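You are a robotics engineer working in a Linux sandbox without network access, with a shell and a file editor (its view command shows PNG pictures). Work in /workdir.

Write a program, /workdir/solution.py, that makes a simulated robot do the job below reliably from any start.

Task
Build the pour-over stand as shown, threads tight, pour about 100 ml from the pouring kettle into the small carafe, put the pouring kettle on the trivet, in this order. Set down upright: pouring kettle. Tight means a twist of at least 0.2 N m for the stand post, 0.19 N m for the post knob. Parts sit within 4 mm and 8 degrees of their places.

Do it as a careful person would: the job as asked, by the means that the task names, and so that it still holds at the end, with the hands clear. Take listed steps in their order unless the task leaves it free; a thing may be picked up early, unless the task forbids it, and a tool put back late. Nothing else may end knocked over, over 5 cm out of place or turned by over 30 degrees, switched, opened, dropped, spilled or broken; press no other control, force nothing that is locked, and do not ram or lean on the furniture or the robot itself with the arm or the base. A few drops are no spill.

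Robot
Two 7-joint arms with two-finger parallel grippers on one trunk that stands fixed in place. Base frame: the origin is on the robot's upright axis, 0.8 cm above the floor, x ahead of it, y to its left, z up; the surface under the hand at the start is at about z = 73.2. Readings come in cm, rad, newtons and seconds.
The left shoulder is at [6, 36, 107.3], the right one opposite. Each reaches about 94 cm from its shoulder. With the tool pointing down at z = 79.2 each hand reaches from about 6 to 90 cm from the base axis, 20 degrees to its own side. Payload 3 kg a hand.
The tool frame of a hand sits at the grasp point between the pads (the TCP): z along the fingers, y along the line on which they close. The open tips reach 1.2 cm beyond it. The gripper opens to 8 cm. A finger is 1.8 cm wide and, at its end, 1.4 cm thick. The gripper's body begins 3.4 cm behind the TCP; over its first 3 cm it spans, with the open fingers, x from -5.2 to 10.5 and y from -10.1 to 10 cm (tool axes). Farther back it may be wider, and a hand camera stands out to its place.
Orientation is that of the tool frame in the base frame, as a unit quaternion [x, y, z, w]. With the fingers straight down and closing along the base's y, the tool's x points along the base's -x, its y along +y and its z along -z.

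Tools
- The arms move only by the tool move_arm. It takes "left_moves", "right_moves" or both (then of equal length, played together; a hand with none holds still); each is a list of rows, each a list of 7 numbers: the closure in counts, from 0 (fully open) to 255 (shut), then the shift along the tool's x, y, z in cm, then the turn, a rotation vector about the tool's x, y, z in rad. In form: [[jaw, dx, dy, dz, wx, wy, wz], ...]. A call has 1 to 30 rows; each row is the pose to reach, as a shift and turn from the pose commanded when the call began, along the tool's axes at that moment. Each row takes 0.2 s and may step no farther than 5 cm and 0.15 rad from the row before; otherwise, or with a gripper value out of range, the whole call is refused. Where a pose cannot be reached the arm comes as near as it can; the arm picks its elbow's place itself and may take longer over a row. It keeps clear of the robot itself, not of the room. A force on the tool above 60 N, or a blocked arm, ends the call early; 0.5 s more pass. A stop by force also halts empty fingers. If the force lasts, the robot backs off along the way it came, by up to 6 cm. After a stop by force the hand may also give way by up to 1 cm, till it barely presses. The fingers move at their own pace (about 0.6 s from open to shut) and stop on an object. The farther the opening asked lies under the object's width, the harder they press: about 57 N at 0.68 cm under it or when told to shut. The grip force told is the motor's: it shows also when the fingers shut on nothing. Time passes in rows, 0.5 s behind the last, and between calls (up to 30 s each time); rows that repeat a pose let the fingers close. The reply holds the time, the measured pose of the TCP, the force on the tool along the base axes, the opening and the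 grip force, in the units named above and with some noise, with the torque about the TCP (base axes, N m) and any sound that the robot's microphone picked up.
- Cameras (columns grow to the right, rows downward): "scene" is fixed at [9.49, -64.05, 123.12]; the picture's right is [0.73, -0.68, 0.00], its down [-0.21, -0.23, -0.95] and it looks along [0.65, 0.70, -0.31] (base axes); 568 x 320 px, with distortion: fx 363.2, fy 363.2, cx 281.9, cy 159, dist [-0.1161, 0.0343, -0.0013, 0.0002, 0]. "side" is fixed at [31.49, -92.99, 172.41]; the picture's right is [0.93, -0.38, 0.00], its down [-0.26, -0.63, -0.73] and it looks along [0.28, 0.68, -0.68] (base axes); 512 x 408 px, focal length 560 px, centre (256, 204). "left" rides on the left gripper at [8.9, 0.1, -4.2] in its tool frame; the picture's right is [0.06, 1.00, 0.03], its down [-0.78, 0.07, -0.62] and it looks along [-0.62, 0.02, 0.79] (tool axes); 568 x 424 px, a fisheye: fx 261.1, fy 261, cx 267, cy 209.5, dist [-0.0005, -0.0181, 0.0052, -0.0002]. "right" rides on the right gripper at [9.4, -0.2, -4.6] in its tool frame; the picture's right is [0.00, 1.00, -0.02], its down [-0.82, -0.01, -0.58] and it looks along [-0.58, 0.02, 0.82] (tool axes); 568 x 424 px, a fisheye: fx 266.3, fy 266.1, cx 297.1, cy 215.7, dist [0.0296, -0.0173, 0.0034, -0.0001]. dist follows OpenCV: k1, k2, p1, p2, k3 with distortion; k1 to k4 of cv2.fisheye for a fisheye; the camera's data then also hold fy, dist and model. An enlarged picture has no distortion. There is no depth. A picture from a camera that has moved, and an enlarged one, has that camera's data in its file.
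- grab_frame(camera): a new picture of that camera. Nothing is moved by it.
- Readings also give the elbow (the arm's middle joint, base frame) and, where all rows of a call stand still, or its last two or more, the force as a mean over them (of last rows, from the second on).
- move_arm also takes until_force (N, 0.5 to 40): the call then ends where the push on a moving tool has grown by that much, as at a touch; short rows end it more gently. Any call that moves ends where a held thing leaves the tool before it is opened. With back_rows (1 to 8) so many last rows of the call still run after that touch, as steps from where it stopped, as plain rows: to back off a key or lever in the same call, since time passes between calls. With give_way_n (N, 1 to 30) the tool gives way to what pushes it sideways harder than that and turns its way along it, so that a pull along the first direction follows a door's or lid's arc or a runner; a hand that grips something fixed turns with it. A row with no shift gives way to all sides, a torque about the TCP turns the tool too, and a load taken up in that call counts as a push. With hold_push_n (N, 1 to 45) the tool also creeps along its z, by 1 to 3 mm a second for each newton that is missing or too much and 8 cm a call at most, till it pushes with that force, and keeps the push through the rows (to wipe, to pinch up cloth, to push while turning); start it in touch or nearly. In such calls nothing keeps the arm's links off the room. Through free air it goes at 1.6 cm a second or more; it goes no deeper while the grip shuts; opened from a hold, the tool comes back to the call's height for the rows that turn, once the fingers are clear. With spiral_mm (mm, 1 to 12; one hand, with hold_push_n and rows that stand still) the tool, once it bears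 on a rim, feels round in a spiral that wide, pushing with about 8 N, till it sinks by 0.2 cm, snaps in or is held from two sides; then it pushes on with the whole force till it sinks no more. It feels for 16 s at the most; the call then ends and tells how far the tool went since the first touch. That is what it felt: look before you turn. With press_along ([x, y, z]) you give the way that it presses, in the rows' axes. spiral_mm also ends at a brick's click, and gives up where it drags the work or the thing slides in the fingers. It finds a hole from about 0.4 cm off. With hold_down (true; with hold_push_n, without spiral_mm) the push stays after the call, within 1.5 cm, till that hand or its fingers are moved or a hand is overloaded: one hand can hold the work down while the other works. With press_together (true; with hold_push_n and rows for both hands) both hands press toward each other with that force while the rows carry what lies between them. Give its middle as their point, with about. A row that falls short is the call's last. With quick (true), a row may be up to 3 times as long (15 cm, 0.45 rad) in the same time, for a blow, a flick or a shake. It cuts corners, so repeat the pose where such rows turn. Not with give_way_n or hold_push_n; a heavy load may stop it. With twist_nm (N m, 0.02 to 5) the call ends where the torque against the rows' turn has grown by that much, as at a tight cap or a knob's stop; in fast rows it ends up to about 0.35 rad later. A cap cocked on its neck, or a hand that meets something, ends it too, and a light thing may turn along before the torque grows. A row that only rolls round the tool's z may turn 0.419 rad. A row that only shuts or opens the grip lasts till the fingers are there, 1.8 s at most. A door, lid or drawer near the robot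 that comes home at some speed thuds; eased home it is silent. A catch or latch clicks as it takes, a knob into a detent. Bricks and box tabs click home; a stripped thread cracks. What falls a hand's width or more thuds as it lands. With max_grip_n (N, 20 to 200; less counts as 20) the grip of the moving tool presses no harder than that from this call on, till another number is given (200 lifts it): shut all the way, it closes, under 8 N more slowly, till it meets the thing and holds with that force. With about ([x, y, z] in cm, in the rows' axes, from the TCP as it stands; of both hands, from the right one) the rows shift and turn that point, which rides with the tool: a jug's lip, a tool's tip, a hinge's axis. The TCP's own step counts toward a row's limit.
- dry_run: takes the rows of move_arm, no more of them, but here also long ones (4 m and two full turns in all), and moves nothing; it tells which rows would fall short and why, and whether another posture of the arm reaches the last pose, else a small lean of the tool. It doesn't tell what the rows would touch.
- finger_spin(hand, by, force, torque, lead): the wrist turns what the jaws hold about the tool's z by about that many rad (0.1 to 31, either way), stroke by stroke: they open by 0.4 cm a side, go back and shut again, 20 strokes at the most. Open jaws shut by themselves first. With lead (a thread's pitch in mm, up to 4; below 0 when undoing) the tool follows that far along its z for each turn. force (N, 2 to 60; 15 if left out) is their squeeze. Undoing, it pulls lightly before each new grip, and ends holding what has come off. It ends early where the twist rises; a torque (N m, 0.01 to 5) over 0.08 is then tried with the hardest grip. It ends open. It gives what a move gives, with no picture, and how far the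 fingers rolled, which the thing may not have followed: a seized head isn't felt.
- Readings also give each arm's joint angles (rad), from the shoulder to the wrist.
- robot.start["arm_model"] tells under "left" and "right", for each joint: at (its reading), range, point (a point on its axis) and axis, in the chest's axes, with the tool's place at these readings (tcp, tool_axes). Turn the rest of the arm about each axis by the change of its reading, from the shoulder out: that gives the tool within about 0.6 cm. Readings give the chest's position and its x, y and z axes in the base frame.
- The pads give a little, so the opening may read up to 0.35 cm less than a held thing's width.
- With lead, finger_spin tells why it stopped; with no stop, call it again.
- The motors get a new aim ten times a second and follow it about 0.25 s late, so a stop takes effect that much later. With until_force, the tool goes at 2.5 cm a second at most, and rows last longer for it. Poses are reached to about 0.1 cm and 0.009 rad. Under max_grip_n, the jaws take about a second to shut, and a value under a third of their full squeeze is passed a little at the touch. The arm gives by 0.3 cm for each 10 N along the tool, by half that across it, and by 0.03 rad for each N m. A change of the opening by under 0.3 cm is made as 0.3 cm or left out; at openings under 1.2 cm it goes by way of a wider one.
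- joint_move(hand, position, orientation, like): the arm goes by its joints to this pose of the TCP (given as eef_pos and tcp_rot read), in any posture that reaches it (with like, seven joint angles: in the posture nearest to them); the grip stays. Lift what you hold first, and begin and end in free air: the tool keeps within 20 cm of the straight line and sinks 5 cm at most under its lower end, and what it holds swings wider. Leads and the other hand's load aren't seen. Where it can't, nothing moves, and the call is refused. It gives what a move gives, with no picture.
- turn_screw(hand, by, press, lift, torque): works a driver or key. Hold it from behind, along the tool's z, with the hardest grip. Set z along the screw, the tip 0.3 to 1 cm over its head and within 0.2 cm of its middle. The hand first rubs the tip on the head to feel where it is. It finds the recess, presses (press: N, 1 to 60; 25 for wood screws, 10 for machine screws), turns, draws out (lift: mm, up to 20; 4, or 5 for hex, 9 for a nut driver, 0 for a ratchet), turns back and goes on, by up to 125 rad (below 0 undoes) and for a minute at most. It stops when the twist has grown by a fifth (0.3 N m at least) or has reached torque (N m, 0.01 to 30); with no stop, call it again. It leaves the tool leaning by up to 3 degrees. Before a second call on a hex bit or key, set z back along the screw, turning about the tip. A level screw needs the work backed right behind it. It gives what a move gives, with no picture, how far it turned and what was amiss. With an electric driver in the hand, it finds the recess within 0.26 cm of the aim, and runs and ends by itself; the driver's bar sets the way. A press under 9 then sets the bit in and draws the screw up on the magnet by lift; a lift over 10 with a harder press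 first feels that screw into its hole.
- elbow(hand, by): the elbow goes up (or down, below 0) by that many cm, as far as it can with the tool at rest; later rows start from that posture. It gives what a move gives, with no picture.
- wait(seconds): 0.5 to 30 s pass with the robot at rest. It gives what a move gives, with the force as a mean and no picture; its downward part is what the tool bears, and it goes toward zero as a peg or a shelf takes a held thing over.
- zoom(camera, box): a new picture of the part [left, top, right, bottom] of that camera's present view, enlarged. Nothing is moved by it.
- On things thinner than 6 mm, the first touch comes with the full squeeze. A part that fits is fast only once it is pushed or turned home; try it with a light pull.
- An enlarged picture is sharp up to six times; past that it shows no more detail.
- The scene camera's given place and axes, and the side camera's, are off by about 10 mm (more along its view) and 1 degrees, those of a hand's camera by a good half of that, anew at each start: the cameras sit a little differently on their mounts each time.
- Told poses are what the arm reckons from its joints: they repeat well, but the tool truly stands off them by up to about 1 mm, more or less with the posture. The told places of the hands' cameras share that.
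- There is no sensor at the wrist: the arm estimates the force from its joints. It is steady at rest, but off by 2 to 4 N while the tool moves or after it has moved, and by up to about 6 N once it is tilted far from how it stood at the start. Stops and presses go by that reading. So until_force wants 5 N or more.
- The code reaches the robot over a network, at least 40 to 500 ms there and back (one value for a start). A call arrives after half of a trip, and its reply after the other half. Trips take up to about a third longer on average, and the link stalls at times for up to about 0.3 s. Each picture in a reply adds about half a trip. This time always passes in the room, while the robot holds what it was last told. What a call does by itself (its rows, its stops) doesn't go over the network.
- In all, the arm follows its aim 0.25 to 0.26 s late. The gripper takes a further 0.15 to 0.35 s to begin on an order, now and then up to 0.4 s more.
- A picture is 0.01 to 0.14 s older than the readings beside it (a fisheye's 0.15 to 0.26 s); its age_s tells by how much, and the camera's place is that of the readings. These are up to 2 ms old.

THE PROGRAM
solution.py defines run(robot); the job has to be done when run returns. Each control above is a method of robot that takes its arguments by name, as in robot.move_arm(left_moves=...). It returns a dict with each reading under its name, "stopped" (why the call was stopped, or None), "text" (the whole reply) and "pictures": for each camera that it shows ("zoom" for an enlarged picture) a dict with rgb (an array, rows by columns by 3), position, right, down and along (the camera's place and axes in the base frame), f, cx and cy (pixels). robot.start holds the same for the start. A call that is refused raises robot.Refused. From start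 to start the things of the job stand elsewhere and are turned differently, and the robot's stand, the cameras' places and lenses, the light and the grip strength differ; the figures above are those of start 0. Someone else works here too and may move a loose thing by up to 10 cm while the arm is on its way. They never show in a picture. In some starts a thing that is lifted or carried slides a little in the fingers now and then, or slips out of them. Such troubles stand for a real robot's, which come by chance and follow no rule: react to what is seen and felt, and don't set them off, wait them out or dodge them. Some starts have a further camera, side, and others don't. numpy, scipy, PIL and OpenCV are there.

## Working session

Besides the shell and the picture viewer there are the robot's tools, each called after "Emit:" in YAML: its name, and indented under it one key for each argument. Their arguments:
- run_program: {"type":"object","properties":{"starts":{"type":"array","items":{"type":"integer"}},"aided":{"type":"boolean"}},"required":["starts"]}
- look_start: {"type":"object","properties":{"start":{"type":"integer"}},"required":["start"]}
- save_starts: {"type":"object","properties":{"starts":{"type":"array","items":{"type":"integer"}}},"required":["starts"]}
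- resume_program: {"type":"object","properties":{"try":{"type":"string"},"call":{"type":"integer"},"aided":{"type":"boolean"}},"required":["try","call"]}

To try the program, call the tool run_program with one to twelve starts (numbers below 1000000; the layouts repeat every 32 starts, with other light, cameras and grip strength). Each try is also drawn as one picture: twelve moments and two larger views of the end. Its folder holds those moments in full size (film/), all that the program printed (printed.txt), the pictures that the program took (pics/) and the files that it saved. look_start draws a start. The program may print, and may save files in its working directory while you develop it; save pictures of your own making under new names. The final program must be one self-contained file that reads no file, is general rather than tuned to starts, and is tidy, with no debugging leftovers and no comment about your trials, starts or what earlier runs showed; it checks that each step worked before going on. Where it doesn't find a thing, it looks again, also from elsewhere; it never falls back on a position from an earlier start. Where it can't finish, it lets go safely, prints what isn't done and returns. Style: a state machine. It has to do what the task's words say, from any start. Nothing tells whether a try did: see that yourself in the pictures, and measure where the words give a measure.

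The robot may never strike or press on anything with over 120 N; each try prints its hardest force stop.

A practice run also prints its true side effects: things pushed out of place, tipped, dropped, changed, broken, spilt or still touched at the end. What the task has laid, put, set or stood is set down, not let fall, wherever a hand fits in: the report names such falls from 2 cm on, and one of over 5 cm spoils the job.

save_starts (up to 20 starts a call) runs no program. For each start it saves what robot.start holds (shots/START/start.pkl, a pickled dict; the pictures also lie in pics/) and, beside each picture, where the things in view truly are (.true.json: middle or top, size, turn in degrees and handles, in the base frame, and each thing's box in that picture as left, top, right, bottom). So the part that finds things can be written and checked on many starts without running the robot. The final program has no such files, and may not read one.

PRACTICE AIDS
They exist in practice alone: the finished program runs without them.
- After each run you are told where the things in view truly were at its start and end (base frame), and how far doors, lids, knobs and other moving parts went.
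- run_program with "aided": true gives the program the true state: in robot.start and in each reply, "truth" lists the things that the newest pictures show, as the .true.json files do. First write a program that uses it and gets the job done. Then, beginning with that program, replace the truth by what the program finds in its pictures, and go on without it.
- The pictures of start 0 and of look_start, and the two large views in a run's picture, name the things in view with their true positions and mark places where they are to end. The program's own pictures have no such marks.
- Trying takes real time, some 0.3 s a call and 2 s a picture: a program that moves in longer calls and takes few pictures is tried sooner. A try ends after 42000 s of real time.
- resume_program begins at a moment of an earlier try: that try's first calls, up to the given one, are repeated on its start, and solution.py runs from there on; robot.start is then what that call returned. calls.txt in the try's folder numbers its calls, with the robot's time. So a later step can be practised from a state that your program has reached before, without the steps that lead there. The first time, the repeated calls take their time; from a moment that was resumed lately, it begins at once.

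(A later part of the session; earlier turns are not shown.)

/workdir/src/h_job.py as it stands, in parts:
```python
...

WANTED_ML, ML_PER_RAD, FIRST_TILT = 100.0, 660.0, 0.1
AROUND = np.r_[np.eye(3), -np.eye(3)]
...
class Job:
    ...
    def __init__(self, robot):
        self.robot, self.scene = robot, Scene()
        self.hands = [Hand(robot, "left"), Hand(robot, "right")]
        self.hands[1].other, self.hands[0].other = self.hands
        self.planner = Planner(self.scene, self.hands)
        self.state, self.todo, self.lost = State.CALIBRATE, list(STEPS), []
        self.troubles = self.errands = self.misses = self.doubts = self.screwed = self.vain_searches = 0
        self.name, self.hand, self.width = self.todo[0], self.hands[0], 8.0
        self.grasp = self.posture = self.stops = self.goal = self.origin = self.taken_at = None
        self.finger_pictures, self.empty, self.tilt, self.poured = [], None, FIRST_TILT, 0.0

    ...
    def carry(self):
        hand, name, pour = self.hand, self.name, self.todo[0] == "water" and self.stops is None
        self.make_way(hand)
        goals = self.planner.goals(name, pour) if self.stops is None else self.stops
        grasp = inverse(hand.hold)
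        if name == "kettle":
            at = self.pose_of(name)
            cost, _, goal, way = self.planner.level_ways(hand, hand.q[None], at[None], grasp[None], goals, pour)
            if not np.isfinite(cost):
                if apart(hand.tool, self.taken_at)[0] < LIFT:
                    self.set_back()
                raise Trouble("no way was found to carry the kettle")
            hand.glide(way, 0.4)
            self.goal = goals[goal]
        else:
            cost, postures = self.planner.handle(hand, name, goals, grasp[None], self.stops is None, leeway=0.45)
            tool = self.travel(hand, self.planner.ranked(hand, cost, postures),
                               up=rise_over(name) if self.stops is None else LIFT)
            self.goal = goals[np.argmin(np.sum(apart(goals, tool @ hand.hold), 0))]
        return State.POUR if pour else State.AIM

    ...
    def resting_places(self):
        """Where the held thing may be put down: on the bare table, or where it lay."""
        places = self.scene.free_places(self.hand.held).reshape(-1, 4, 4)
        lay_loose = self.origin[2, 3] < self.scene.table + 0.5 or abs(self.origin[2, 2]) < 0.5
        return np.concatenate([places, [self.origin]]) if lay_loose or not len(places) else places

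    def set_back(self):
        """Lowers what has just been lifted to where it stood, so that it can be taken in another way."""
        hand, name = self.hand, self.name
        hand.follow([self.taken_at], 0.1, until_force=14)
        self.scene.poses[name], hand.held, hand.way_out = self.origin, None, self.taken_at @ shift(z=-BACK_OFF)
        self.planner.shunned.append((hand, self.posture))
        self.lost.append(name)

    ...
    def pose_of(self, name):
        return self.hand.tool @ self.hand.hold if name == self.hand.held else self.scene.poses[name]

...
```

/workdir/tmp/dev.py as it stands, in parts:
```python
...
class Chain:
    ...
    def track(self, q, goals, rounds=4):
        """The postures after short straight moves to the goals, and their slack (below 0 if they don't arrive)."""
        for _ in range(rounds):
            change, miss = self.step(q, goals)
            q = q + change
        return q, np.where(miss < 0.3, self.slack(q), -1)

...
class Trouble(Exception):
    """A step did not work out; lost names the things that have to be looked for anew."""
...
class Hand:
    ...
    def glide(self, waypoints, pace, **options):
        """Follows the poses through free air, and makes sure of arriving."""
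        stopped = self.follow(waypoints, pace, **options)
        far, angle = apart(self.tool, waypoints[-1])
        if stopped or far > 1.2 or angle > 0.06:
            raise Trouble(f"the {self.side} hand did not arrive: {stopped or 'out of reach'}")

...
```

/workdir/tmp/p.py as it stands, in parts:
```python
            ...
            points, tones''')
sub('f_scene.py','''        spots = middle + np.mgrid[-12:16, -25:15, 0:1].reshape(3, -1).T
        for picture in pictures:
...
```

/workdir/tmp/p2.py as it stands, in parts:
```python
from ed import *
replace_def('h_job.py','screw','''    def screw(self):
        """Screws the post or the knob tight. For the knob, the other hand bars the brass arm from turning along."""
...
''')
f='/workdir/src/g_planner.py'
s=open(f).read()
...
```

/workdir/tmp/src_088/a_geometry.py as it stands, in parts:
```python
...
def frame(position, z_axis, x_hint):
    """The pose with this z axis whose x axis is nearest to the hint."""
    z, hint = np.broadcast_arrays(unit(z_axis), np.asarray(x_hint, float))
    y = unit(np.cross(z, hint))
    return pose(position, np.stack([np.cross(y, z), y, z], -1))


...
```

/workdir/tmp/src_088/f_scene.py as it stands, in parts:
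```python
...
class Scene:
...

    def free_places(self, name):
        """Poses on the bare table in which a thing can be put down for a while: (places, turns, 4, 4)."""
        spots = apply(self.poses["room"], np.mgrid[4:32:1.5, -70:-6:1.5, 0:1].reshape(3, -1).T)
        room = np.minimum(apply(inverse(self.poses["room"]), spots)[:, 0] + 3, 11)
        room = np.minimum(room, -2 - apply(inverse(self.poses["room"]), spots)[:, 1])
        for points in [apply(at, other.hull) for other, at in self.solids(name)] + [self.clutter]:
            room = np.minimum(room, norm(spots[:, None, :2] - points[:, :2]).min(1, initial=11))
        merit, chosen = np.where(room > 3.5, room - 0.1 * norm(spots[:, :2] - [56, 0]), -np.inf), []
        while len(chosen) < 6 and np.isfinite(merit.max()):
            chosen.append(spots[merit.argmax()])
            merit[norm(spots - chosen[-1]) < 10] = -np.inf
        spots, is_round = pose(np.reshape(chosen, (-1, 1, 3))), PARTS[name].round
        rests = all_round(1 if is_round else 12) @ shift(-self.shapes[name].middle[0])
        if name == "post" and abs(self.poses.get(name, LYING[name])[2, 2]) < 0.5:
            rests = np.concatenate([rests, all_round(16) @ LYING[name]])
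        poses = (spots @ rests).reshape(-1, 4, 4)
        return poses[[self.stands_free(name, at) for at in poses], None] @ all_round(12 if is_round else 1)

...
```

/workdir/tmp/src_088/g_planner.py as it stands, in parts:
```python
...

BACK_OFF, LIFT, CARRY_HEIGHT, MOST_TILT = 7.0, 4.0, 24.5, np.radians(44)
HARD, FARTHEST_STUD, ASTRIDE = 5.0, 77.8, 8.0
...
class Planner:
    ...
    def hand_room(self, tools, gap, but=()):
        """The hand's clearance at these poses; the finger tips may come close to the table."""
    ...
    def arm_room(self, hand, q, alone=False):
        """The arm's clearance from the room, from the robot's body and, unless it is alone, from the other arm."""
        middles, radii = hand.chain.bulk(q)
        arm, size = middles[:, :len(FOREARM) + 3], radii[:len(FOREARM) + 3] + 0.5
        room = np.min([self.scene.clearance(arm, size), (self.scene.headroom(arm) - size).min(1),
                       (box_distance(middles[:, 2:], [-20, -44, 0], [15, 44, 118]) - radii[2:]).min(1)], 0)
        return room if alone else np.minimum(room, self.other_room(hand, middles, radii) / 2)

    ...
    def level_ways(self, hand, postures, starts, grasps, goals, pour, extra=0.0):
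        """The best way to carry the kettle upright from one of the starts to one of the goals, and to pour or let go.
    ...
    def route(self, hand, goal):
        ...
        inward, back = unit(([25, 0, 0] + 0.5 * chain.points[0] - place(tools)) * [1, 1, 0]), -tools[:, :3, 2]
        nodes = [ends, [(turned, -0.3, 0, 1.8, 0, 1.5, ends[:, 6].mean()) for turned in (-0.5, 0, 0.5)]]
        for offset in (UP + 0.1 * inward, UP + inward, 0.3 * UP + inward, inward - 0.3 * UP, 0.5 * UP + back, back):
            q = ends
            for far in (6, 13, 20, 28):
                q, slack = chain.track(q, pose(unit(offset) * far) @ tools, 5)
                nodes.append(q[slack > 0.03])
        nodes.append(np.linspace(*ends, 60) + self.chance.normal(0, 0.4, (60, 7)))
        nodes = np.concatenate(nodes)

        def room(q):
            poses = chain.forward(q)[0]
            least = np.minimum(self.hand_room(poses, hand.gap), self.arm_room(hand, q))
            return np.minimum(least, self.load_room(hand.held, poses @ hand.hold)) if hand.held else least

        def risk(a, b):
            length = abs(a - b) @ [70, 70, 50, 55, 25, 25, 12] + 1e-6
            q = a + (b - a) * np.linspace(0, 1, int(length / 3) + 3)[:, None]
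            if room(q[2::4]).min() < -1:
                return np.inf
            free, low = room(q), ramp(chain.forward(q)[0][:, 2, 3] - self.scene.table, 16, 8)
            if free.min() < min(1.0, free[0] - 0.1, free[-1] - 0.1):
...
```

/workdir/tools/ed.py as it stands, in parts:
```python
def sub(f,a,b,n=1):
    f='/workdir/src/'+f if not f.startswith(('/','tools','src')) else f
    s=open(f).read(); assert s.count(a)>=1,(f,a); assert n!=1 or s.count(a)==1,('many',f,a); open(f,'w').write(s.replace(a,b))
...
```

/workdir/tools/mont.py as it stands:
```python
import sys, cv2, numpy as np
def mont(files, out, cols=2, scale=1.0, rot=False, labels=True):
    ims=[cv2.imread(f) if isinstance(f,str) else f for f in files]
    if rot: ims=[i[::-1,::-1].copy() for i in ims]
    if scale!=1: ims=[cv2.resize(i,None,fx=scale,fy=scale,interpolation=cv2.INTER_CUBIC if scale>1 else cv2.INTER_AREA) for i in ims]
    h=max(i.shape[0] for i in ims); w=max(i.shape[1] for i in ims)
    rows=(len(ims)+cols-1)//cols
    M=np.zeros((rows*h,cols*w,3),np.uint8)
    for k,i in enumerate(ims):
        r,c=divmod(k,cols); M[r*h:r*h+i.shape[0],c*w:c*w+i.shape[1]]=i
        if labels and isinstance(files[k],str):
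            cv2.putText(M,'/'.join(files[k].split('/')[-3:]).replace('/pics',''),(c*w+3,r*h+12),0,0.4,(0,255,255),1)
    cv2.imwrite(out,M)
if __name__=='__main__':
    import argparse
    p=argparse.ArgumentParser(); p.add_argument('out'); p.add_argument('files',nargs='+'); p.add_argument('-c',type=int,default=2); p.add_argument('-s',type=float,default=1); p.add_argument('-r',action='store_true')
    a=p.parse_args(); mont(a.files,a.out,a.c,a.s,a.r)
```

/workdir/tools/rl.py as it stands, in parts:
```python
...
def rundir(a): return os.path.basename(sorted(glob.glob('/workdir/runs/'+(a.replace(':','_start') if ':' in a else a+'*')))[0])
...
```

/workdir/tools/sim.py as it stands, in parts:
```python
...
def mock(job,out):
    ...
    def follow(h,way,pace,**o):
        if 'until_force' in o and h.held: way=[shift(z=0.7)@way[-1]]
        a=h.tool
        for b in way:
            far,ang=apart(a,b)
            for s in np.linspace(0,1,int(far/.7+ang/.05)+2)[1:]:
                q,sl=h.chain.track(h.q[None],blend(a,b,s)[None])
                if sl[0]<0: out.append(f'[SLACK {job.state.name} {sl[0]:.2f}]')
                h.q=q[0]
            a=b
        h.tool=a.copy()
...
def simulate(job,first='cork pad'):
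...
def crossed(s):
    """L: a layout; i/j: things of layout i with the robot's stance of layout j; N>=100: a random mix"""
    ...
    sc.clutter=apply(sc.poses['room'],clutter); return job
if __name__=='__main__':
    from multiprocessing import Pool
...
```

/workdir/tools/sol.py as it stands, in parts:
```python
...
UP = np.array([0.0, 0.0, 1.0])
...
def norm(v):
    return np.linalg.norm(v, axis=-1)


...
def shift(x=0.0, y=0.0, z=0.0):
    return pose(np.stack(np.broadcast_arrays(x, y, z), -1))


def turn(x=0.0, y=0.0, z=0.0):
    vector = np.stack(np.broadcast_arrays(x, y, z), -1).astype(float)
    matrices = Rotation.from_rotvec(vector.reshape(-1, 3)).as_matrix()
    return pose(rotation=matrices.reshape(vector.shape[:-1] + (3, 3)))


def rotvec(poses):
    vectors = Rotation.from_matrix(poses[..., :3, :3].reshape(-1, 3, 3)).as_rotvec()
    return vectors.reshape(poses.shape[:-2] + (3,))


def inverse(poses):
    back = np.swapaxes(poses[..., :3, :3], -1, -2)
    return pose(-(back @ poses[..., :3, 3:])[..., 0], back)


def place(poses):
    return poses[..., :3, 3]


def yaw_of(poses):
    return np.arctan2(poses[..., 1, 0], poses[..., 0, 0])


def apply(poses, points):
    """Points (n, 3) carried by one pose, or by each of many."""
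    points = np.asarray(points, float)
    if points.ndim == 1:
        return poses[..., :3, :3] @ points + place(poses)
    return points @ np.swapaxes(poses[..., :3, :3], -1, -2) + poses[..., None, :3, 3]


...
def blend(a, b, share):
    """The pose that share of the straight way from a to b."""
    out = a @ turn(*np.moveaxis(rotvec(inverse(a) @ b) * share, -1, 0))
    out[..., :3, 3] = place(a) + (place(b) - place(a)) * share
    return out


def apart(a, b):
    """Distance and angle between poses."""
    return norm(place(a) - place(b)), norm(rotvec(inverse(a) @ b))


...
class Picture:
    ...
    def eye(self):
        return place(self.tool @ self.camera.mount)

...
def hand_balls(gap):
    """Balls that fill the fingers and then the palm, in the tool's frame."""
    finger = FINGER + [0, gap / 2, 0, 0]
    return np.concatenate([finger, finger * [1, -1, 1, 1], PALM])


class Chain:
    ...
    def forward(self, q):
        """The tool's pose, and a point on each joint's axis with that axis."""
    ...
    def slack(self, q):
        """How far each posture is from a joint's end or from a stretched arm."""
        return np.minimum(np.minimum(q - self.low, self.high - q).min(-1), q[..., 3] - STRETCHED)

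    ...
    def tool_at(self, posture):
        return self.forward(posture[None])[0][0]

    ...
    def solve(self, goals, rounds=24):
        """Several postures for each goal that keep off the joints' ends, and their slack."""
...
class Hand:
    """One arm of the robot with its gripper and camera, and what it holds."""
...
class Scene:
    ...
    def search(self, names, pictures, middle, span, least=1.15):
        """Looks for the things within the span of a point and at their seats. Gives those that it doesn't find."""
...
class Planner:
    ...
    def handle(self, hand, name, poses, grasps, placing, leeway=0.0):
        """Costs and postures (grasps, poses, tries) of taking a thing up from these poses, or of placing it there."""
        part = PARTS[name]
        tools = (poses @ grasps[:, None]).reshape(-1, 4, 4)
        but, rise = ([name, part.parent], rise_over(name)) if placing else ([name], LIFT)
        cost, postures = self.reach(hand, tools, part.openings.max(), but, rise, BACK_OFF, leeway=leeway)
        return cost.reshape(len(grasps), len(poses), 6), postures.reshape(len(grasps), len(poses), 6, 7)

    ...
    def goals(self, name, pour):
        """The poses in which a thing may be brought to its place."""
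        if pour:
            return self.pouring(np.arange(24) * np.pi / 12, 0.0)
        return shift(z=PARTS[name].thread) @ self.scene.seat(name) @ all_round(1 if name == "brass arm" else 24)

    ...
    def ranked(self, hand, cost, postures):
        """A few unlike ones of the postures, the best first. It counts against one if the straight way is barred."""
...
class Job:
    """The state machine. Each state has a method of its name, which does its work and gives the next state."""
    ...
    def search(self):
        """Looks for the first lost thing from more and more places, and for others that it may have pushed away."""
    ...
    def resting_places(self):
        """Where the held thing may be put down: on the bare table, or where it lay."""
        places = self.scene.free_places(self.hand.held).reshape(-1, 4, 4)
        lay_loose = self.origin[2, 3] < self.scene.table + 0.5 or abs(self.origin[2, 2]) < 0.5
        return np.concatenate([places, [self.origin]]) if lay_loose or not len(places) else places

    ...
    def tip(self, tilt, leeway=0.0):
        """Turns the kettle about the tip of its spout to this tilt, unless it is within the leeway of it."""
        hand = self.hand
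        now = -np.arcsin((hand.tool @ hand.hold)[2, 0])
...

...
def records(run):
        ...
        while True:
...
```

```bash
cd /workdir/tools && cat > simp.py <<'EOF'
"""simp.py DEG[,DEG] [layouts]: the kettle pivots in the fingers on its way to the pour; joints saturate as the robot's do"""
from sim import *
import sim
from multiprocessing import Pool
def sat_track(ch,q,goal):
    for _ in range(12):
        tools,points,axes=ch.forward(q[None])
        e=np.r_[(place(goal)-place(tools[0]))/100,rotvec(goal@inverse(tools[0]))]
        J=np.c_[np.cross(axes[0],place(tools[0])-points[0])/100,axes[0]].T
        free=np.ones(7)
        for _ in range(3):
            d=(J*free).T@np.linalg.solve((J*free)@(J*free).T+1e-4*np.eye(6),e)
            free[((q<=ch.low)&(d<0))|((q>=ch.high)&(d>0))]=0
        q=np.clip(q+d*min(1,.5/(norm(d)+1e-9)),ch.low,ch.high)
        if norm(e)<1e-4: break
    return q
def one(a):
    s,deg=a; job=crossed(s); old=sim.mock
    def mock(job,out):
        old(job,out)
        def follow(h,way,pace,**o):
            stop=None
            if 'until_force' in o and h.held:
                low=apply(way[-1]@h.hold,job.scene.shapes[h.held].hull); over=apply(inverse(job.scene.poses['room']),low.mean(0))[0]>0
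                floor=job.scene.table+0.8*(job.stops is None)
                if low[:,2].min()<floor and over: way=[shift(z=floor-low[:,2].min())@way[-1]]; stop='the push grew as much as was asked'
            a=h.tool
            for b in way:
                far,ang=apart(a,b)
                for s in np.linspace(0,1,int(far/.7+ang/.05)+2)[1:]:
                    h.q=sat_track(h.chain,h.q,blend(a,b,s))
                a=b
            h.tool=h.chain.tool_at(h.q)
            if apart(h.tool,a)[0]>.3: out.append(f'[SHORT {job.state.name}]'); return None
            return stop
        Hand.follow=follow
        pour=job.pour; done=[]
        def pour2():
            if not done: done.append(1); h=job.hand; sgn=np.sign(np.cross(apply(h.tool@h.hold,[0,0,4])-place(h.tool),-UP)@h.tool[:3,1]); h.hold=turn(y=sgn*np.radians(deg))@h.hold; job.tip(0.1)
            job.tip=lambda t,tip=Job.tip:tip(job,min(t,0.62))
            return pour()
        job.pour=pour2
    sim.mock=mock
    try: o=simulate(job,'water').split(' |')[0]
    except Exception: o='CRASH '+traceback.format_exc()[-500:]
    finally: sim.mock=old
    return f'{s}@{deg} '+' '.join(w for w in o.replace('(CARRY: no way was found to carry the kettle)','NOWAY').replace('kett:','').split() if 'view' not in w)
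if __name__=='__main__':
    with Pool(2) as p:
        for l in p.imap(one,[(s,int(d)) for d in sys.argv[1].split(',') for s in sys.argv[2:] or map(str,range(32))]):
            print(l if '[' in l or 'NOWAY' in l or '(' in l.replace('v(','') else l.split()[0],end='; ',flush=True)
EOF
time timeout 560 python simp.py 15,32
```

```text
0@15; 1@15; 2@15; 3@15; 4@15; 5@15; 6@15; 7@15; 8@15; 9@15; 10@15; 11@15; 12@15; 13@15; 14@15; 15@15; 16@15; 17@15; 18@15; 19@15; 20@15; 21@15; 22@15; 23@15; 24@15 R4.2 NOWAY NOWAY NOWAY NOWAY NOWAY NOWAY NOWAY TROUBLE; 25@15; 26@15; 27@15; 28@15; 29@15; 30@15; 31@15; 0@32; 1@32; 2@32 R3.7 NOWAY NOWAY NOWAY NOWAY NOWAY NOWAY NOWAY TROUBLE; 3@32; 4@32 R3.2 NOWAY NOWAY NOWAY NOWAY NOWAY NOWAY NOWAY TROUBLE; 5@32; 6@32; 7@32; 8@32; 9@32; 10@32; 11@32; 12@32; 13@32; 14@32; 15@32; 16@32; 17@32 Lv(19)8.5 L3.3 NOWAY NOWAY NOWAY L4.8; 18@32; 19@32 R4.2 NOWAY NOWAY NOWAY NOWAY NOWAY NOWAY NOWAY TROUBLE; 20@32; 21@32 R3.2 NOWAY NOWAY NOWAY NOWAY NOWAY NOWAY NOWAY TROUBLE; 22@32; 23@32; 24@32 R4.2 [SHORT POUR] (POUR: the right hand did not arrive: out of reach) NOWAY NOWAY NOWAY NOWAY NOWAY NOWAY TROUBLE; 25@32 R4.7 NOWAY NOWAY NOWAY NOWAY NOWAY NOWAY NOWAY TROUBLE; 26@32; 27@32 R3.6 NOWAY NOWAY NOWAY NOWAY NOWAY NOWAY NOWAY TROUBLE; 28@32 R3.6 NOWAY NOWAY NOWAY L4.8; 29@32; 30@32 R3.4 NOWAY NOWAY NOWAY NOWAY NOWAY NOWAY NOWAY TROUBLE; 31@32; 
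real	1m1.858s
user	1m59.924s
sys	0m0.192s
```

```bash
cd /workdir/tools; cat > k5.py <<'EOF'
import simp
from simp import *
J={}
oc=simp.crossed
def cr(s): J['j']=oc(s); return J['j']
simp.crossed=cr
for s,d in [('24',15),('2',32),('4',32),('19',32),('21',32),('24',32),('25',32),('27',32),('30',32)]:
    simp.one((s,d)); job=J['j']; h=job.hand; P=job.planner
    g=inverse(h.hold)
    c,p=P.handle(h,'kettle',P.goals('kettle',False),g[None],True,leeway=.45)
    c2,p2=P.handle(h,'kettle',job.resting_places(),g[None],False,leeway=.45)
    b=hand_balls(4); low=(apply(g,b[:,:3])[:,2]-b[:,3]).min()
    print(s,d,'q',h.q,'slack %.2f'%h.chain.slack(h.q),'trivet',np.isfinite(c).any(2).sum(),'rest',np.isfinite(c2).any(2).sum(),'hand low %.1f'%low,'trivet x %.1f'%(inverse(job.scene.poses['room'])@job.scene.poses['trivet'])[0,3], 'z',g[:3,2])
EOF
python k5.py
```

```text
24 15 q [-0.26  0.39  0.71  2.33 -0.84 -0.54 -2.73] slack 0.04 trivet 10 rest 15 hand low 4.8 trivet x 12.0 z [ 0.25  0.84 -0.48]
2 32 q [ 0.14  0.03 -0.05  2.43  1.58  1.3  -2.27] slack 0.61 trivet 0 rest 0 hand low -3.7 trivet x 11.5 z [ 0.33  0.92 -0.2 ]
4 32 q [-0.17  0.76  0.22  1.51  2.01  1.11  0.51] slack 0.85 trivet 7 rest 3 hand low 0.6 trivet x 8.4 z [ 0.39 -0.91  0.14]
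19 32 q [ 0.32  1.04  0.81  1.54 -0.   -0.58 -0.51] slack 0.00 trivet 0 rest 0 hand low -3.7 trivet x 9.1 z [ 0.33  0.92 -0.2 ]
21 32 q [-0.34  0.79  0.27  1.5   1.89  1.18  0.55] slack 0.90 trivet 7 rest 3 hand low 0.6 trivet x 8.1 z [ 0.39 -0.91  0.14]
24 32 q [-0.7   0.92  1.32  2.39 -0.24 -0.58 -3.65] slack 0.00 trivet 10 rest 12 hand low 2.8 trivet x 12.0 z [ 0.33  0.92 -0.2 ]
25 32 q [ 1.54  0.25 -0.97  2.14  2.86  0.27 -2.5 ] slack 0.00 trivet 5 rest 0 hand low -1.6 trivet x 7.9 z [ 0.41  0.8  -0.44]
27 32 q [ 0.18  0.17  0.07  2.28  1.68  1.2  -2.26] slack 0.76 trivet 0 rest 0 hand low -3.7 trivet x 9.8 z [ 0.33  0.92 -0.2 ]
30 32 q [-0.64  1.33  1.33  1.47 -2.86  0.17 -1.73] slack 0.00 trivet 12 rest 16 hand low 2.8 trivet x 8.0 z [ 0.33 -0.92 -0.2 ]
```

```bash
cd /workdir && cp -r src tmp/src_091 && grep -n "def frame" -A10 src/a_geometry.py && cat tools/ed.py && PYTHONPATH=tools python - <<'EOF'
from ed import sub
sub('g_planner.py','''        nodes = np.concatenate(nodes)

        def room(q):
            poses = chain.forward(q)[0]
            least = np.minimum(self.hand_room(poses, hand.gap), self.arm_room(hand, q))
            return''','''        nodes, upright = np.concatenate(nodes), hand.held == "kettle"
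        if upright:
            loads = chain.forward(nodes[2:])[0] @ hand.hold
            nodes[2:] = chain.track(nodes[2:], frame(place(loads), UP, loads[:, :3, 0]) @ inverse(hand.hold), 8)[0]

        def room(q):
            poses = chain.forward(q)[0]
            least = np.minimum(self.hand_room(poses, hand.gap), self.arm_room(hand, q))
            if upright:
                least[(poses @ hand.hold)[:, 2, 2] < np.cos(SAFE_TILT)] = -np.inf
            return''')
sub('g_planner.py','''BACK_OFF, LIFT, CARRY_HEIGHT, MOST_TILT = 7.0, 4.0, 24.5, np.radians(44)''','''BACK_OFF, LIFT, CARRY_HEIGHT, SAFE_TILT, MOST_TILT = 7.0, 4.0, 24.5, 0.1, np.radians(44)''')
sub('h_job.py','''WANTED_ML, ML_PER_RAD, FIRST_TILT = 100.0, 660.0, 0.1''','''WANTED_ML, ML_PER_RAD = 100.0, 660.0''')
sub('h_job.py','''[], None, FIRST_TILT, 0.0''','''[], None, SAFE_TILT, 0.0''')
sub('h_job.py','''        grasp = inverse(hand.hold)
        if name == "kettle":
            at = self.pose_of(name)
            cost, _, goal, way = self.planner.level_ways(hand, hand.q[None], at[None], grasp[None], goals, pour)
            if not np.isfinite(cost):
                if apart(hand.tool, self.taken_at)[0] < LIFT:
                    self.set_back()
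                raise Trouble("no way was found to carry the kettle")
            hand.glide(way, 0.4)
''','''        grasp, way = inverse(hand.hold), None
        if name == "kettle":
            at, just_lifted = self.pose_of(name), apart(hand.tool, self.taken_at)[0] < LIFT
            _, _, goal, way = self.planner.level_ways(hand, hand.q[None], at[None], grasp[None], goals, pour)
            if way is None and (pour or just_lifted):
                if just_lifted:
                    self.set_back()
                raise Trouble("no way was found to carry the kettle")
        if way is not None:
            hand.glide(way, 0.4)
''')
sub('h_job.py','''        places = self.scene.free_places(self.hand.held).reshape(-1, 4, 4)
''','''        depths = (32, 6) if self.hand.held == "kettle" else (32,)  # at the edge, the hand may hang lower than the foot
        places = np.concatenate([self.scene.free_places(self.hand.held, depth) for depth in depths]).reshape(-1, 4, 4)
''')
sub('f_scene.py','''    def free_places(self, name):''','''    def free_places(self, name, depth=32):''')
sub('f_scene.py','''np.mgrid[4:32:1.5,''','''np.mgrid[4:depth:1.5,''')
EOF
python tools/build.py dev bad=9 out=tmp/dev.py && cd tools && time timeout 560 python simp.py 15,32
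```

```text
84:def frame(position, z_axis, x_hint):
85-    """The pose with this z axis whose x axis is nearest to the hint."""
86-    z, hint = np.broadcast_arrays(unit(z_axis), np.asarray(x_hint, float))
87-    y = unit(np.cross(z, hint))
88-    return pose(position, np.stack([np.cross(y, z), y, z], -1))
89-
90-
91-def blend(a, b, share):
92-    """The pose that share of the straight way from a to b."""
93-    out = a @ turn(*np.moveaxis(rotvec(inverse(a) @ b) * share, -1, 0))
94-    out[..., :3, 3] = place(a) + (place(b) - place(a)) * share
def sub(f,a,b,n=1):
    f='/workdir/src/'+f if not f.startswith(('/','tools','src')) else f
    s=open(f).read(); assert s.count(a)>=1,(f,a); assert n!=1 or s.count(a)==1,('many',f,a); open(f,'w').write(s.replace(a,b))
import re
def replace_def(f,name,new):
    """replaces a METHOD (or removes it if new is empty)"""
    f='/workdir/src/'+f; s=open(f).read()
    m=re.search(r'^( +)def '+name+r'\(.*?(?=^\1(def |@|# ---)|^\S|\Z)',s,flags=re.M|re.S); assert m,name
    tail=m.group(0)[len(m.group(0).rstrip()):]
    open(f,'w').write(s[:m.start()]+(new.strip('\n')+tail if new else '')+s[m.end():])
2335 lines
0@15; 1@15; 2@15; 3@15; 4@15; 5@15; 6@15; 7@15; 8@15; 9@15; 10@15; 11@15; 12@15; 13@15; 14@15; 15@15; 16@15; 17@15; 18@15; 19@15; 20@15; 21@15; 22@15; 23@15; 24@15; 25@15; 26@15; 27@15; 28@15; 29@15; 30@15; 31@15; 0@32; 1@32; 2@32 R3.7 (CARRY: no free way was found for the right arm) (CARRY: no free way was found for the right arm) (CARRY: no free way was found for the right arm) (CARRY: no free way was found for the right arm) (CARRY: no free way was found for the right arm) (CARRY: no free way was found for the right arm) (CARRY: no free way was found for the right arm) TROUBLE; 3@32; 4@32; 5@32; 6@32; 7@32; 8@32; 9@32; 10@32; 11@32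; 12@32; 13@32; 14@32; 15@32; 16@32; 17@32; 18@32; 19@32 R4.2 (CARRY: no free way was found for the right arm) (CARRY: no free way was found for the right arm) (CARRY: no free way was found for the right arm) (CARRY: no free way was found for the right arm) (CARRY: no free way was found for the right arm) (CARRY: no free way was found for the right arm) (CARRY: no free way was found for the right arm) TROUBLE; 20@32; 21@32; 22@32; 23@32; 24@32 R4.2 [SHORT POUR] (POUR: the right hand did not arrive: out of reach) NOWAY NOWAY (CARRY: no free way was found for the right arm) (CARRY: no free way was found for the right arm) (CARRY: no free way was found for the right arm) (CARRY: no free way was found for the right arm) TROUBLE; 25@32; 26@32; 27@32 R3.6 (CARRY: no free way was found for the right arm) (CARRY: no free way was found for the right arm) (CARRY: no free way was found for the right arm) (CARRY: no free way was found for the right arm) (CARRY: no free way was found for the right arm) (CARRY: no free way was found for the right arm) (CARRY: no free way was found for the right arm) TROUBLE; 28@32 R3.6 (CARRY: no free way was found for the right arm) (CARRY: no free way was found for the right arm) (CARRY: no free way was found for the right arm) L4.8; 29@32; 30@32; 31@32; 
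real	1m31.477s
user	2m50.825s
sys	0m0.196s
```

```bash
cd /workdir/tools; sed -i "s/o.replace('(CARRY: no way was found to carry the kettle)','NOWAY')/o.replace('(CARRY: no way was found to carry the kettle)','NOWAY').replace('(CARRY: no free way was found for the right arm)','NOWAY2').replace('(CARRY: no free way was found for the left arm)','NOWAY2')/" simp.py && cat > k5.py <<'EOF'
import simp
from simp import *
J={}
oc=simp.crossed
def cr(s): J['j']=oc(s); return J['j']
simp.crossed=cr
for s,d in [('2',32),('19',32),('24',32),('27',32)]:
    simp.one((s,d)); job=J['j']; h=job.hand; P=job.planner
    g=inverse(h.hold); R=job.resting_places()
    c2,p2=P.handle(h,'kettle',R,g[None],False,leeway=.45)
    x=(inverse(job.scene.poses['room'])@R)[:,0,3]
    hr=P.hand_room(R@g,8,['kettle']); hr4=P.hand_room(R@g,4,['kettle'])
    print(s,d,'q',h.q,'tilt %.2f'%np.arccos(job.pose_of('kettle')[2,2]),'n',len(R),'edge',(x<6).sum(),'handroom ok',(hr>-.3).sum(),(hr4>-.3).sum(),'rest',np.isfinite(c2).any(2).sum(), 'ranked',len(P.ranked(h,c2,p2)))
    for r in R[hr>-.3]: print('   ',place(r),np.degrees(yaw_of(r)).round(),(r@g)[:3,2],h.chain.solve((r@g)[None])[1].max().round(2))
EOF
python k5.py
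```

```text
2 32 q [ 0.14  0.03 -0.05  2.43  1.58  1.3  -2.27] tilt nan n 94 edge 45 handroom ok 9 9 rest 0 ranked 0
    [60.46 13.99 74.4 ] 0.0 [ 0.33  0.92 -0.2 ] 0.41
    [60.71 14.42 74.4 ] -60.0 [ 0.96  0.18 -0.2 ] 0.25
    [60.53 14.24 74.4 ] -30.0 [ 0.74  0.64 -0.2 ] 0.02
    [56.58 -0.31 74.4 ] -60.0 [ 0.96  0.18 -0.2 ] 0.54
    [ 54.18 -31.72  74.4 ] -60.0 [ 0.96  0.18 -0.2 ] 0.05
    [56.58 -0.31 74.4 ] -60.0 [ 0.96  0.18 -0.2 ] 0.54
    [57.37 10.16 74.4 ] -60.0 [ 0.96  0.18 -0.2 ] 0.36
    [58.17 20.63 74.4 ] -60.0 [ 0.96  0.18 -0.2 ] 0.08
    [ 54.18 -31.72  74.4 ] -60.0 [ 0.96  0.18 -0.2 ] 0.05
19 32 q [ 0.32  1.04  0.81  1.54 -0.   -0.58 -0.51] tilt 0.00 n 94 edge 36 handroom ok 10 10 rest 0 ranked 0
    [72.99 -5.3  74.1 ] 0.0 [ 0.33  0.92 -0.2 ] 0.84
    [73.06 -5.54 74.1 ] 30.0 [-0.18  0.96 -0.2 ] 0.79
    [73.06 -5.05 74.1 ] -30.0 [ 0.74  0.64 -0.2 ] 0.05
    [64.14 37.32 74.1 ] 0.0 [ 0.33  0.92 -0.2 ] 0.18
    [64.2  37.56 74.1 ] -30.0 [ 0.74  0.64 -0.2 ] -1.0
    [65.02 22.46 74.1 ] -60.0 [ 0.96  0.18 -0.2 ] -0.07
    [71.78 -5.23 74.1 ] -60.0 [ 0.96  0.18 -0.2 ] 0.39
    [65.02 22.46 74.1 ] -60.0 [ 0.96  0.18 -0.2 ] -0.07
    [62.54 32.66 74.1 ] -60.0 [ 0.96  0.18 -0.2 ] -1.0
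    [60.05 42.86 74.1 ] -60.0 [ 0.96  0.18 -0.2 ] -1.0
24 32 q [-0.7   0.92  1.32  2.39 -0.24 -0.58 -3.65] tilt 0.11 n 83 edge 36 handroom ok 56 56 rest 19 ranked 6
    [57.5  15.36 74.7 ] 0.0 [ 0.33  0.92 -0.2 ] 0.33
    [57.56 15.12 74.7 ] 30.0 [-0.18  0.96 -0.2 ] 0.97
    [58.41 15.12 74.7 ] 150.0 [-0.74 -0.64 -0.2 ] -1.0
    [58.48 15.36 74.7 ] 180.0 [-0.33 -0.92 -0.2 ] -1.0
    [58.41 15.61 74.7 ] -150.0 [ 0.18 -0.96 -0.2 ] -1.0
    [57.74 15.79 74.7 ] -60.0 [ 0.96  0.18 -0.2 ] 0.81
    [57.56 15.61 74.7 ] -30.0 [ 0.74  0.64 -0.2 ] 0.08
    [74.9  20.21 74.7 ] 0.0 [ 0.33  0.92 -0.2 ] 0.65
    [75.39 19.71 74.7 ] 90.0 [-0.92  0.33 -0.2 ] -1.0
    [75.63 19.78 74.7 ] 120.0 [-0.96 -0.18 -0.2 ] -1.0
    [75.81 19.96 74.7 ] 150.0 [-0.74 -0.64 -0.2 ] -1.0
    [75.88 20.21 74.7 ] 180.0 [-0.33 -0.92 -0.2 ] -1.0
    [75.81 20.45 74.7 ] -150.0 [ 0.18 -0.96 -0.2 ] -1.0
    [74.96 20.45 74.7 ] -30.0 [ 0.74  0.64 -0.2 ] 0.0
    [ 83.67 -17.82  74.7 ] 0.0 [ 0.33  0.92 -0.2 ] 0.81
    [ 83.74 -18.07  74.7 ] 30.0 [-0.18  0.96 -0.2 ] 0.35
    [ 83.92 -18.25  74.7 ] 60.0 [-0.64  0.74 -0.2 ] -1.0
    [ 84.16 -18.31  74.7 ] 90.0 [-0.92  0.33 -0.2 ] -1.0
    [ 84.41 -18.25  74.7 ] 120.0 [-0.96 -0.18 -0.2 ] -1.0
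    [ 83.74 -17.58  74.7 ] -30.0 [ 0.74  0.64 -0.2 ] 0.44
    [59.29 -9.2  74.7 ] 60.0 [-0.64  0.74 -0.2 ] 0.83
    [59.53 -9.27 74.7 ] 90.0 [-0.92  0.33 -0.2 ] 0.05
    [59.53 -8.28 74.7 ] -90.0 [ 0.92 -0.33 -0.2 ] 0.98
    [59.29 -8.35 74.7 ] -60.0 [ 0.96  0.18 -0.2 ] 0.4
    [ 88.58 -27.58  74.7 ] 0.0 [ 0.33  0.92 -0.2 ] 0.68
    [ 88.65 -27.82  74.7 ] 30.0 [-0.18  0.96 -0.2 ] -1.0
    [ 88.83 -28.    74.7 ] 60.0 [-0.64  0.74 -0.2 ] -1.0
    [ 89.32 -27.15  74.7 ] -120.0 [ 0.64 -0.74 -0.2 ] -1.0
    [ 89.07 -27.09  74.7 ] -90.0 [ 0.92 -0.33 -0.2 ] 0.59
    [ 88.83 -27.15  74.7 ] -60.0 [ 0.96  0.18 -0.2 ] -0.15
    [ 88.65 -27.33  74.7 ] -30.0 [ 0.74  0.64 -0.2 ] 0.65
    [55.92  8.48 74.7 ] 60.0 [-0.64  0.74 -0.2 ] 0.83
    [56.65  8.91 74.7 ] 180.0 [-0.33 -0.92 -0.2 ] -1.0
    [56.59  9.15 74.7 ] -150.0 [ 0.18 -0.96 -0.2 ] -1.0
    [56.41  9.33 74.7 ] -120.0 [ 0.64 -0.74 -0.2 ] -1.0
    [56.16  9.4  74.7 ] -90.0 [ 0.92 -0.33 -0.2 ] 0.71
    [55.92  9.33 74.7 ] -60.0 [ 0.96  0.18 -0.2 ] 0.78
    [59.29 -9.2  74.7 ] 60.0 [-0.64  0.74 -0.2 ] 0.83
    [59.53 -9.27 74.7 ] 90.0 [-0.92  0.33 -0.2 ] 0.05
    [59.53 -8.28 74.7 ] -90.0 [ 0.92 -0.33 -0.2 ] 0.98
    [59.29 -8.35 74.7 ] -60.0 [ 0.96  0.18 -0.2 ] 0.4
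    [53.95 18.8  74.7 ] 60.0 [-0.64  0.74 -0.2 ] 0.77
    [54.2  18.73 74.7 ] 90.0 [-0.92  0.33 -0.2 ] -1.0
    [54.62 18.98 74.7 ] 150.0 [-0.74 -0.64 -0.2 ] -1.0
    [54.69 19.22 74.7 ] 180.0 [-0.33 -0.92 -0.2 ] -1.0
    [53.95 19.65 74.7 ] -60.0 [ 0.96  0.18 -0.2 ] 0.78
    [ 64.06 -34.25  74.7 ] 60.0 [-0.64  0.74 -0.2 ] 0.5
    [ 64.31 -34.31  74.7 ] 90.0 [-0.92  0.33 -0.2 ] -1.0
    [ 64.55 -34.25  74.7 ] 120.0 [-0.96 -0.18 -0.2 ] -1.0
    [ 64.73 -34.07  74.7 ] 150.0 [-0.74 -0.64 -0.2 ] -1.0
    [ 64.8  -33.82  74.7 ] 180.0 [-0.33 -0.92 -0.2 ] -0.16
    [ 64.73 -33.58  74.7 ] -150.0 [ 0.18 -0.96 -0.2 ] 0.73
    [ 64.55 -33.4   74.7 ] -120.0 [ 0.64 -0.74 -0.2 ] 0.98
    [ 64.31 -33.33  74.7 ] -90.0 [ 0.92 -0.33 -0.2 ] 0.52
    [ 64.06 -33.4   74.7 ] -60.0 [ 0.96  0.18 -0.2 ] -0.08
    [ 86.89 -24.52  74.7 ] -51.0 [ 0.92  0.33 -0.2 ] -0.02
27 32 q [ 0.18  0.17  0.07  2.28  1.68  1.2  -2.26] tilt nan n 93 edge 34 handroom ok 8 8 rest 0 ranked 0
    [63.52 20.55 73.5 ] 0.0 [ 0.33  0.92 -0.2 ] 0.43
    [63.77 20.97 73.5 ] -60.0 [ 0.96  0.18 -0.2 ] 0.01
    [63.59 20.79 73.5 ] -30.0 [ 0.74  0.64 -0.2 ] 0.1
    [59.81  0.13 73.5 ] -60.0 [ 0.96  0.18 -0.2 ] 0.55
    [59.81  0.13 73.5 ] -60.0 [ 0.96  0.18 -0.2 ] 0.55
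    [60.5  15.12 73.5 ] -60.0 [ 0.96  0.18 -0.2 ] 0.24
    [60.98 25.61 73.5 ] -60.0 [ 0.96  0.18 -0.2 ] -0.06
    [ 58.56 -26.84  73.5 ] -60.0 [ 0.96  0.18 -0.2 ] 0.07/workdir/tools/k5.py:13: RuntimeWarning: invalid value encountered in arccos
  print(s,d,'q',h.q,'tilt %.2f'%np.arccos(job.pose_of('kettle')[2,2]),'n',len(R),'edge',(x<6).sum(),'handroom ok',(hr>-.3).sum(),(hr4>-.3).sum(),'rest',np.isfinite(c2).any(2).sum(), 'ranked',len(P.ranked(h,c2,p2)))
```

```bash
cd /workdir/tools && cat > k6.py <<'EOF'
from rl import *
last={}
for r in records(rundir('091:409')):
    if r[0]=='pic' and r[3]>=170:
        for n in ('brass arm','cone dripper','stand base','small carafe'):
            t=r[2]['truth'].get(n)
            if t:
                c=np.array(t['centre'])
                if n not in last or norm(c-last[n])>0.08: print(r[3],r[2]['state'],n,c,{k:v for k,v in t.items() if 'turn' in k}); last[n]=c
EOF
python k6.py; python rl.py 091:409 187,189,191,253 2 0.9
```

```text
170 PICK brass arm [75.8 -9.8 90.9] {}
170 PICK cone dripper [78.7  7.3 76.9] {}
170 PICK stand base [ 75.5 -10.5  74.8] {}
170 PICK small carafe [ 75.1 -13.8  82. ] {}
174 LIFT cone dripper [78.6  7.3 80.9] {}
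175 AIM cone dripper [ 74.9 -13.7  97.6] {}
179 AIM cone dripper [ 75.4 -13.4  95.8] {}
180 AIM cone dripper [ 75.3 -13.4  95.6] {}
181 CHECK brass arm [75.7 -9.9 90.9] {}
181 CHECK cone dripper [ 75.3 -13.7  92.2] {}
```

View /workdir/tmp/a.png

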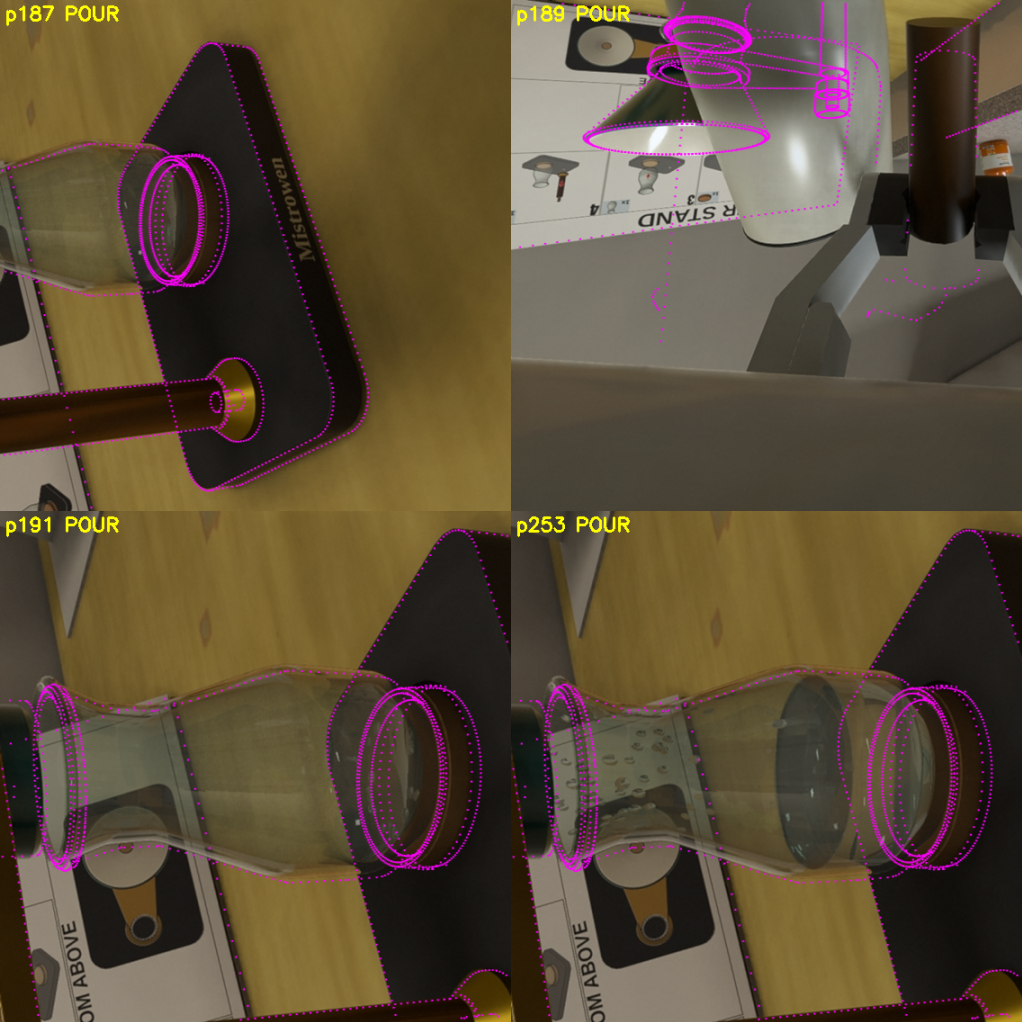

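```bash
cd /workdir; python - <<'EOF'
import glob,re,numpy as np
n=0
for f in sorted(glob.glob('runs/*/log.txt')):
    st='';seen=False
    for l in open(f):
        if l[0].isupper() and '[' in l: st=' '.join(l.split()[:2])
        if st.startswith('POUR'): seen=True
        m=re.search(r'hold p\d+ kettle by=\[(.*?)\] rot=\[(.*?)\]',l)
        if m:
            by,rot=(np.array(v.split(),float) for v in m.groups())
            if np.linalg.norm(rot)>4 or np.linalg.norm(by)>0.5: print(f.split('/')[1],st,by,rot)
        if 'Trouble' in l and 'kettle' in l and 'no way' not in l: print(f.split('/')[1],l.strip())
    n+=seen
print(n)
EOF
```

```text
034_start8 Trouble in SEARCH: not found: kettle
034_start8 Trouble in SEARCH: not found: kettle
034_start8 Trouble in SEARCH: not found: kettle
034_start8 Trouble in SEARCH: not found: kettle
034_start8 Trouble in SEARCH: not found: kettle
034_start8 Trouble in SEARCH: not found: kettle
034_start8 Trouble in SEARCH: not found: kettle
043_start8 Trouble in PICK: the kettle is not where it was
043_start8 Trouble in PICK: the kettle is not where it was
047_start14 CARRY ['water'] [ 0.01 -0.02  0.15] [  0.08 -15.17  -0.36]
047_start14 POUR ['water'] [-0.07 -0.06 -0.04] [-0.53 -5.88  0.03]
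047_start14 POUR ['water'] [0.01 0.   0.03] [-0.13  5.8   0.15]
047_start14 POUR ['water'] [0.   0.01 0.01] [-0.03  6.1  -0.13]
047_start14 POUR ['water'] [ 0.02 -0.02  0.  ] [-0.09  6.59 -0.03]
047_start14 POUR ['water'] [0.   0.01 0.03] [ -0.03 -14.54  -0.04]
047_start14 POUR ['water'] [-0.02 -0.    0.01] [ 1.000e-02 -1.468e+01  1.600e-01]
047_start14 POUR ['water'] [-0.01 -0.    0.02] [  0.02 -15.24  -0.21]
047_start14 POUR ['water'] [-0.01 -0.01  0.01] [ -0.08 -15.03  -0.03]
047_start14 POUR ['water'] [-0.03  0.   -0.01] [ -0.14 -15.2   -0.11]
047_start14 POUR ['water'] [ 0.   -0.   -0.01] [ -0.15 -14.89  -0.27]
047_start14 POUR ['water'] [-0.95  0.03 -0.59] [-0.05 -0.94  0.88]
047_start14 Trouble in SEARCH: not found: kettle
047_start14 Trouble in SEARCH: not found: kettle
047_start14 Trouble in SEARCH: not found: kettle
047_start14 Trouble in SEARCH: not found: kettle
050_start1 POUR ['water'] [-0.78 -0.    0.94] [  0.02 -15.93  -0.16]
050_start1 POUR ['water'] [-0.   -0.   -0.03] [-0.13 -5.18  0.69]
050_start1 AIM ['kettle'] [-0.01  0.    0.05] [-0.23 -5.12  0.37]
051_start35 POUR ['water'] [-0.  0. -0.] [ 0.19 -5.03  0.31]
052_start68 AIM ['kettle'] [-0.   -0.    0.04] [-0.3  -5.03 -0.11]
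053_start76 LIFT ['water'] [-0.51  0.    0.1 ] [ 0.07 -0.74 -0.28]
053_start76 POUR ['water'] [0.5  0.   0.01] [-0.03  0.43  0.01]
053_start76 POUR ['water'] [-0.01 -0.   -0.05] [ 0.05  4.81 -0.15]
057_start103 AIM ['kettle'] [ 0.03 -0.    0.02] [-0.29 -4.31 -0.06]
057_start109 POUR ['water'] [ 0.01 -0.   -0.02] [ 0.03 -4.62 -0.46]
057_start111 POUR ['water'] [ 0.03 -0.01 -0.01] [-0.01 -5.2  -0.56]
059_start130 Trouble in SEAT: the kettle did not come to rest in its place
059_start130 Trouble in SEAT: the kettle did not come to rest in its place
059_start130 Trouble in SEAT: the kettle did not come to rest in its place
059_start130 Trouble in SEAT: the kettle did not come to rest in its place
059_start130 Trouble in SEAT: the kettle did not come to rest in its place
059_start130 Trouble in SEAT: the kettle did not come to rest in its place
059_start19 POUR ['water'] [-0.    0.    0.09] [-0.09  4.97 -0.07]
063_start161 AIM ['kettle'] [-0. -0. -0.] [ 0.1  -5.01 -0.53]
063_start162 POUR ['water'] [0.   0.   0.05] [-0.05  5.32  0.06]
063_start167 LIFT ['water'] [ 0.12 -0.   -0.14] [  3.66 -10.57  -2.93]
063_start167 Trouble in LIFT: the kettle sags in the fingers
063_start167 LIFT ['water'] [ 0.08 -0.   -0.17] [-2.62 11.04 -3.52]
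063_start167 Trouble in LIFT: the kettle sags in the fingers
063_start167 POUR ['water'] [-0.19 -0.    0.2 ] [-3.21  3.24 -3.35]
063_start167 POUR ['water'] [-0.01  0.   -0.14] [-0.09  4.16  0.11]
063_start169 Trouble in SEARCH: the kettle was not found
063_start169 Trouble in SEARCH: the kettle was not found
063_start169 Trouble in SEARCH: the kettle was not found
063_start169 Trouble in SEARCH: the kettle was not found
063_start169 Trouble in SEARCH: the kettle was not found
063_start169 Trouble in SEARCH: the kettle was not found
063_start169 Trouble in SEARCH: the kettle was not found
065_start177 AIM ['water'] [0.24 0.   0.47] [ 0.08 -0.04 -0.68]
065_start179 POUR ['water'] [ 0.12  0.   -0.58] [-3.04  0.19 -2.15]
067_start199 AIM ['kettle'] [-0.02  0.    0.08] [-0.08 -4.77 -0.1 ]
091_start23 POUR ['water'] [ 0.   -0.    0.17] [ 0.28 -7.45 -0.06]
091_start409 POUR ['water'] [0.39 0.   1.23] [-3.39 31.94 -3.02]
091_start409 POUR ['water'] [-0.02  0.   -0.13] [-0.02  5.13  0.6 ]
129
```

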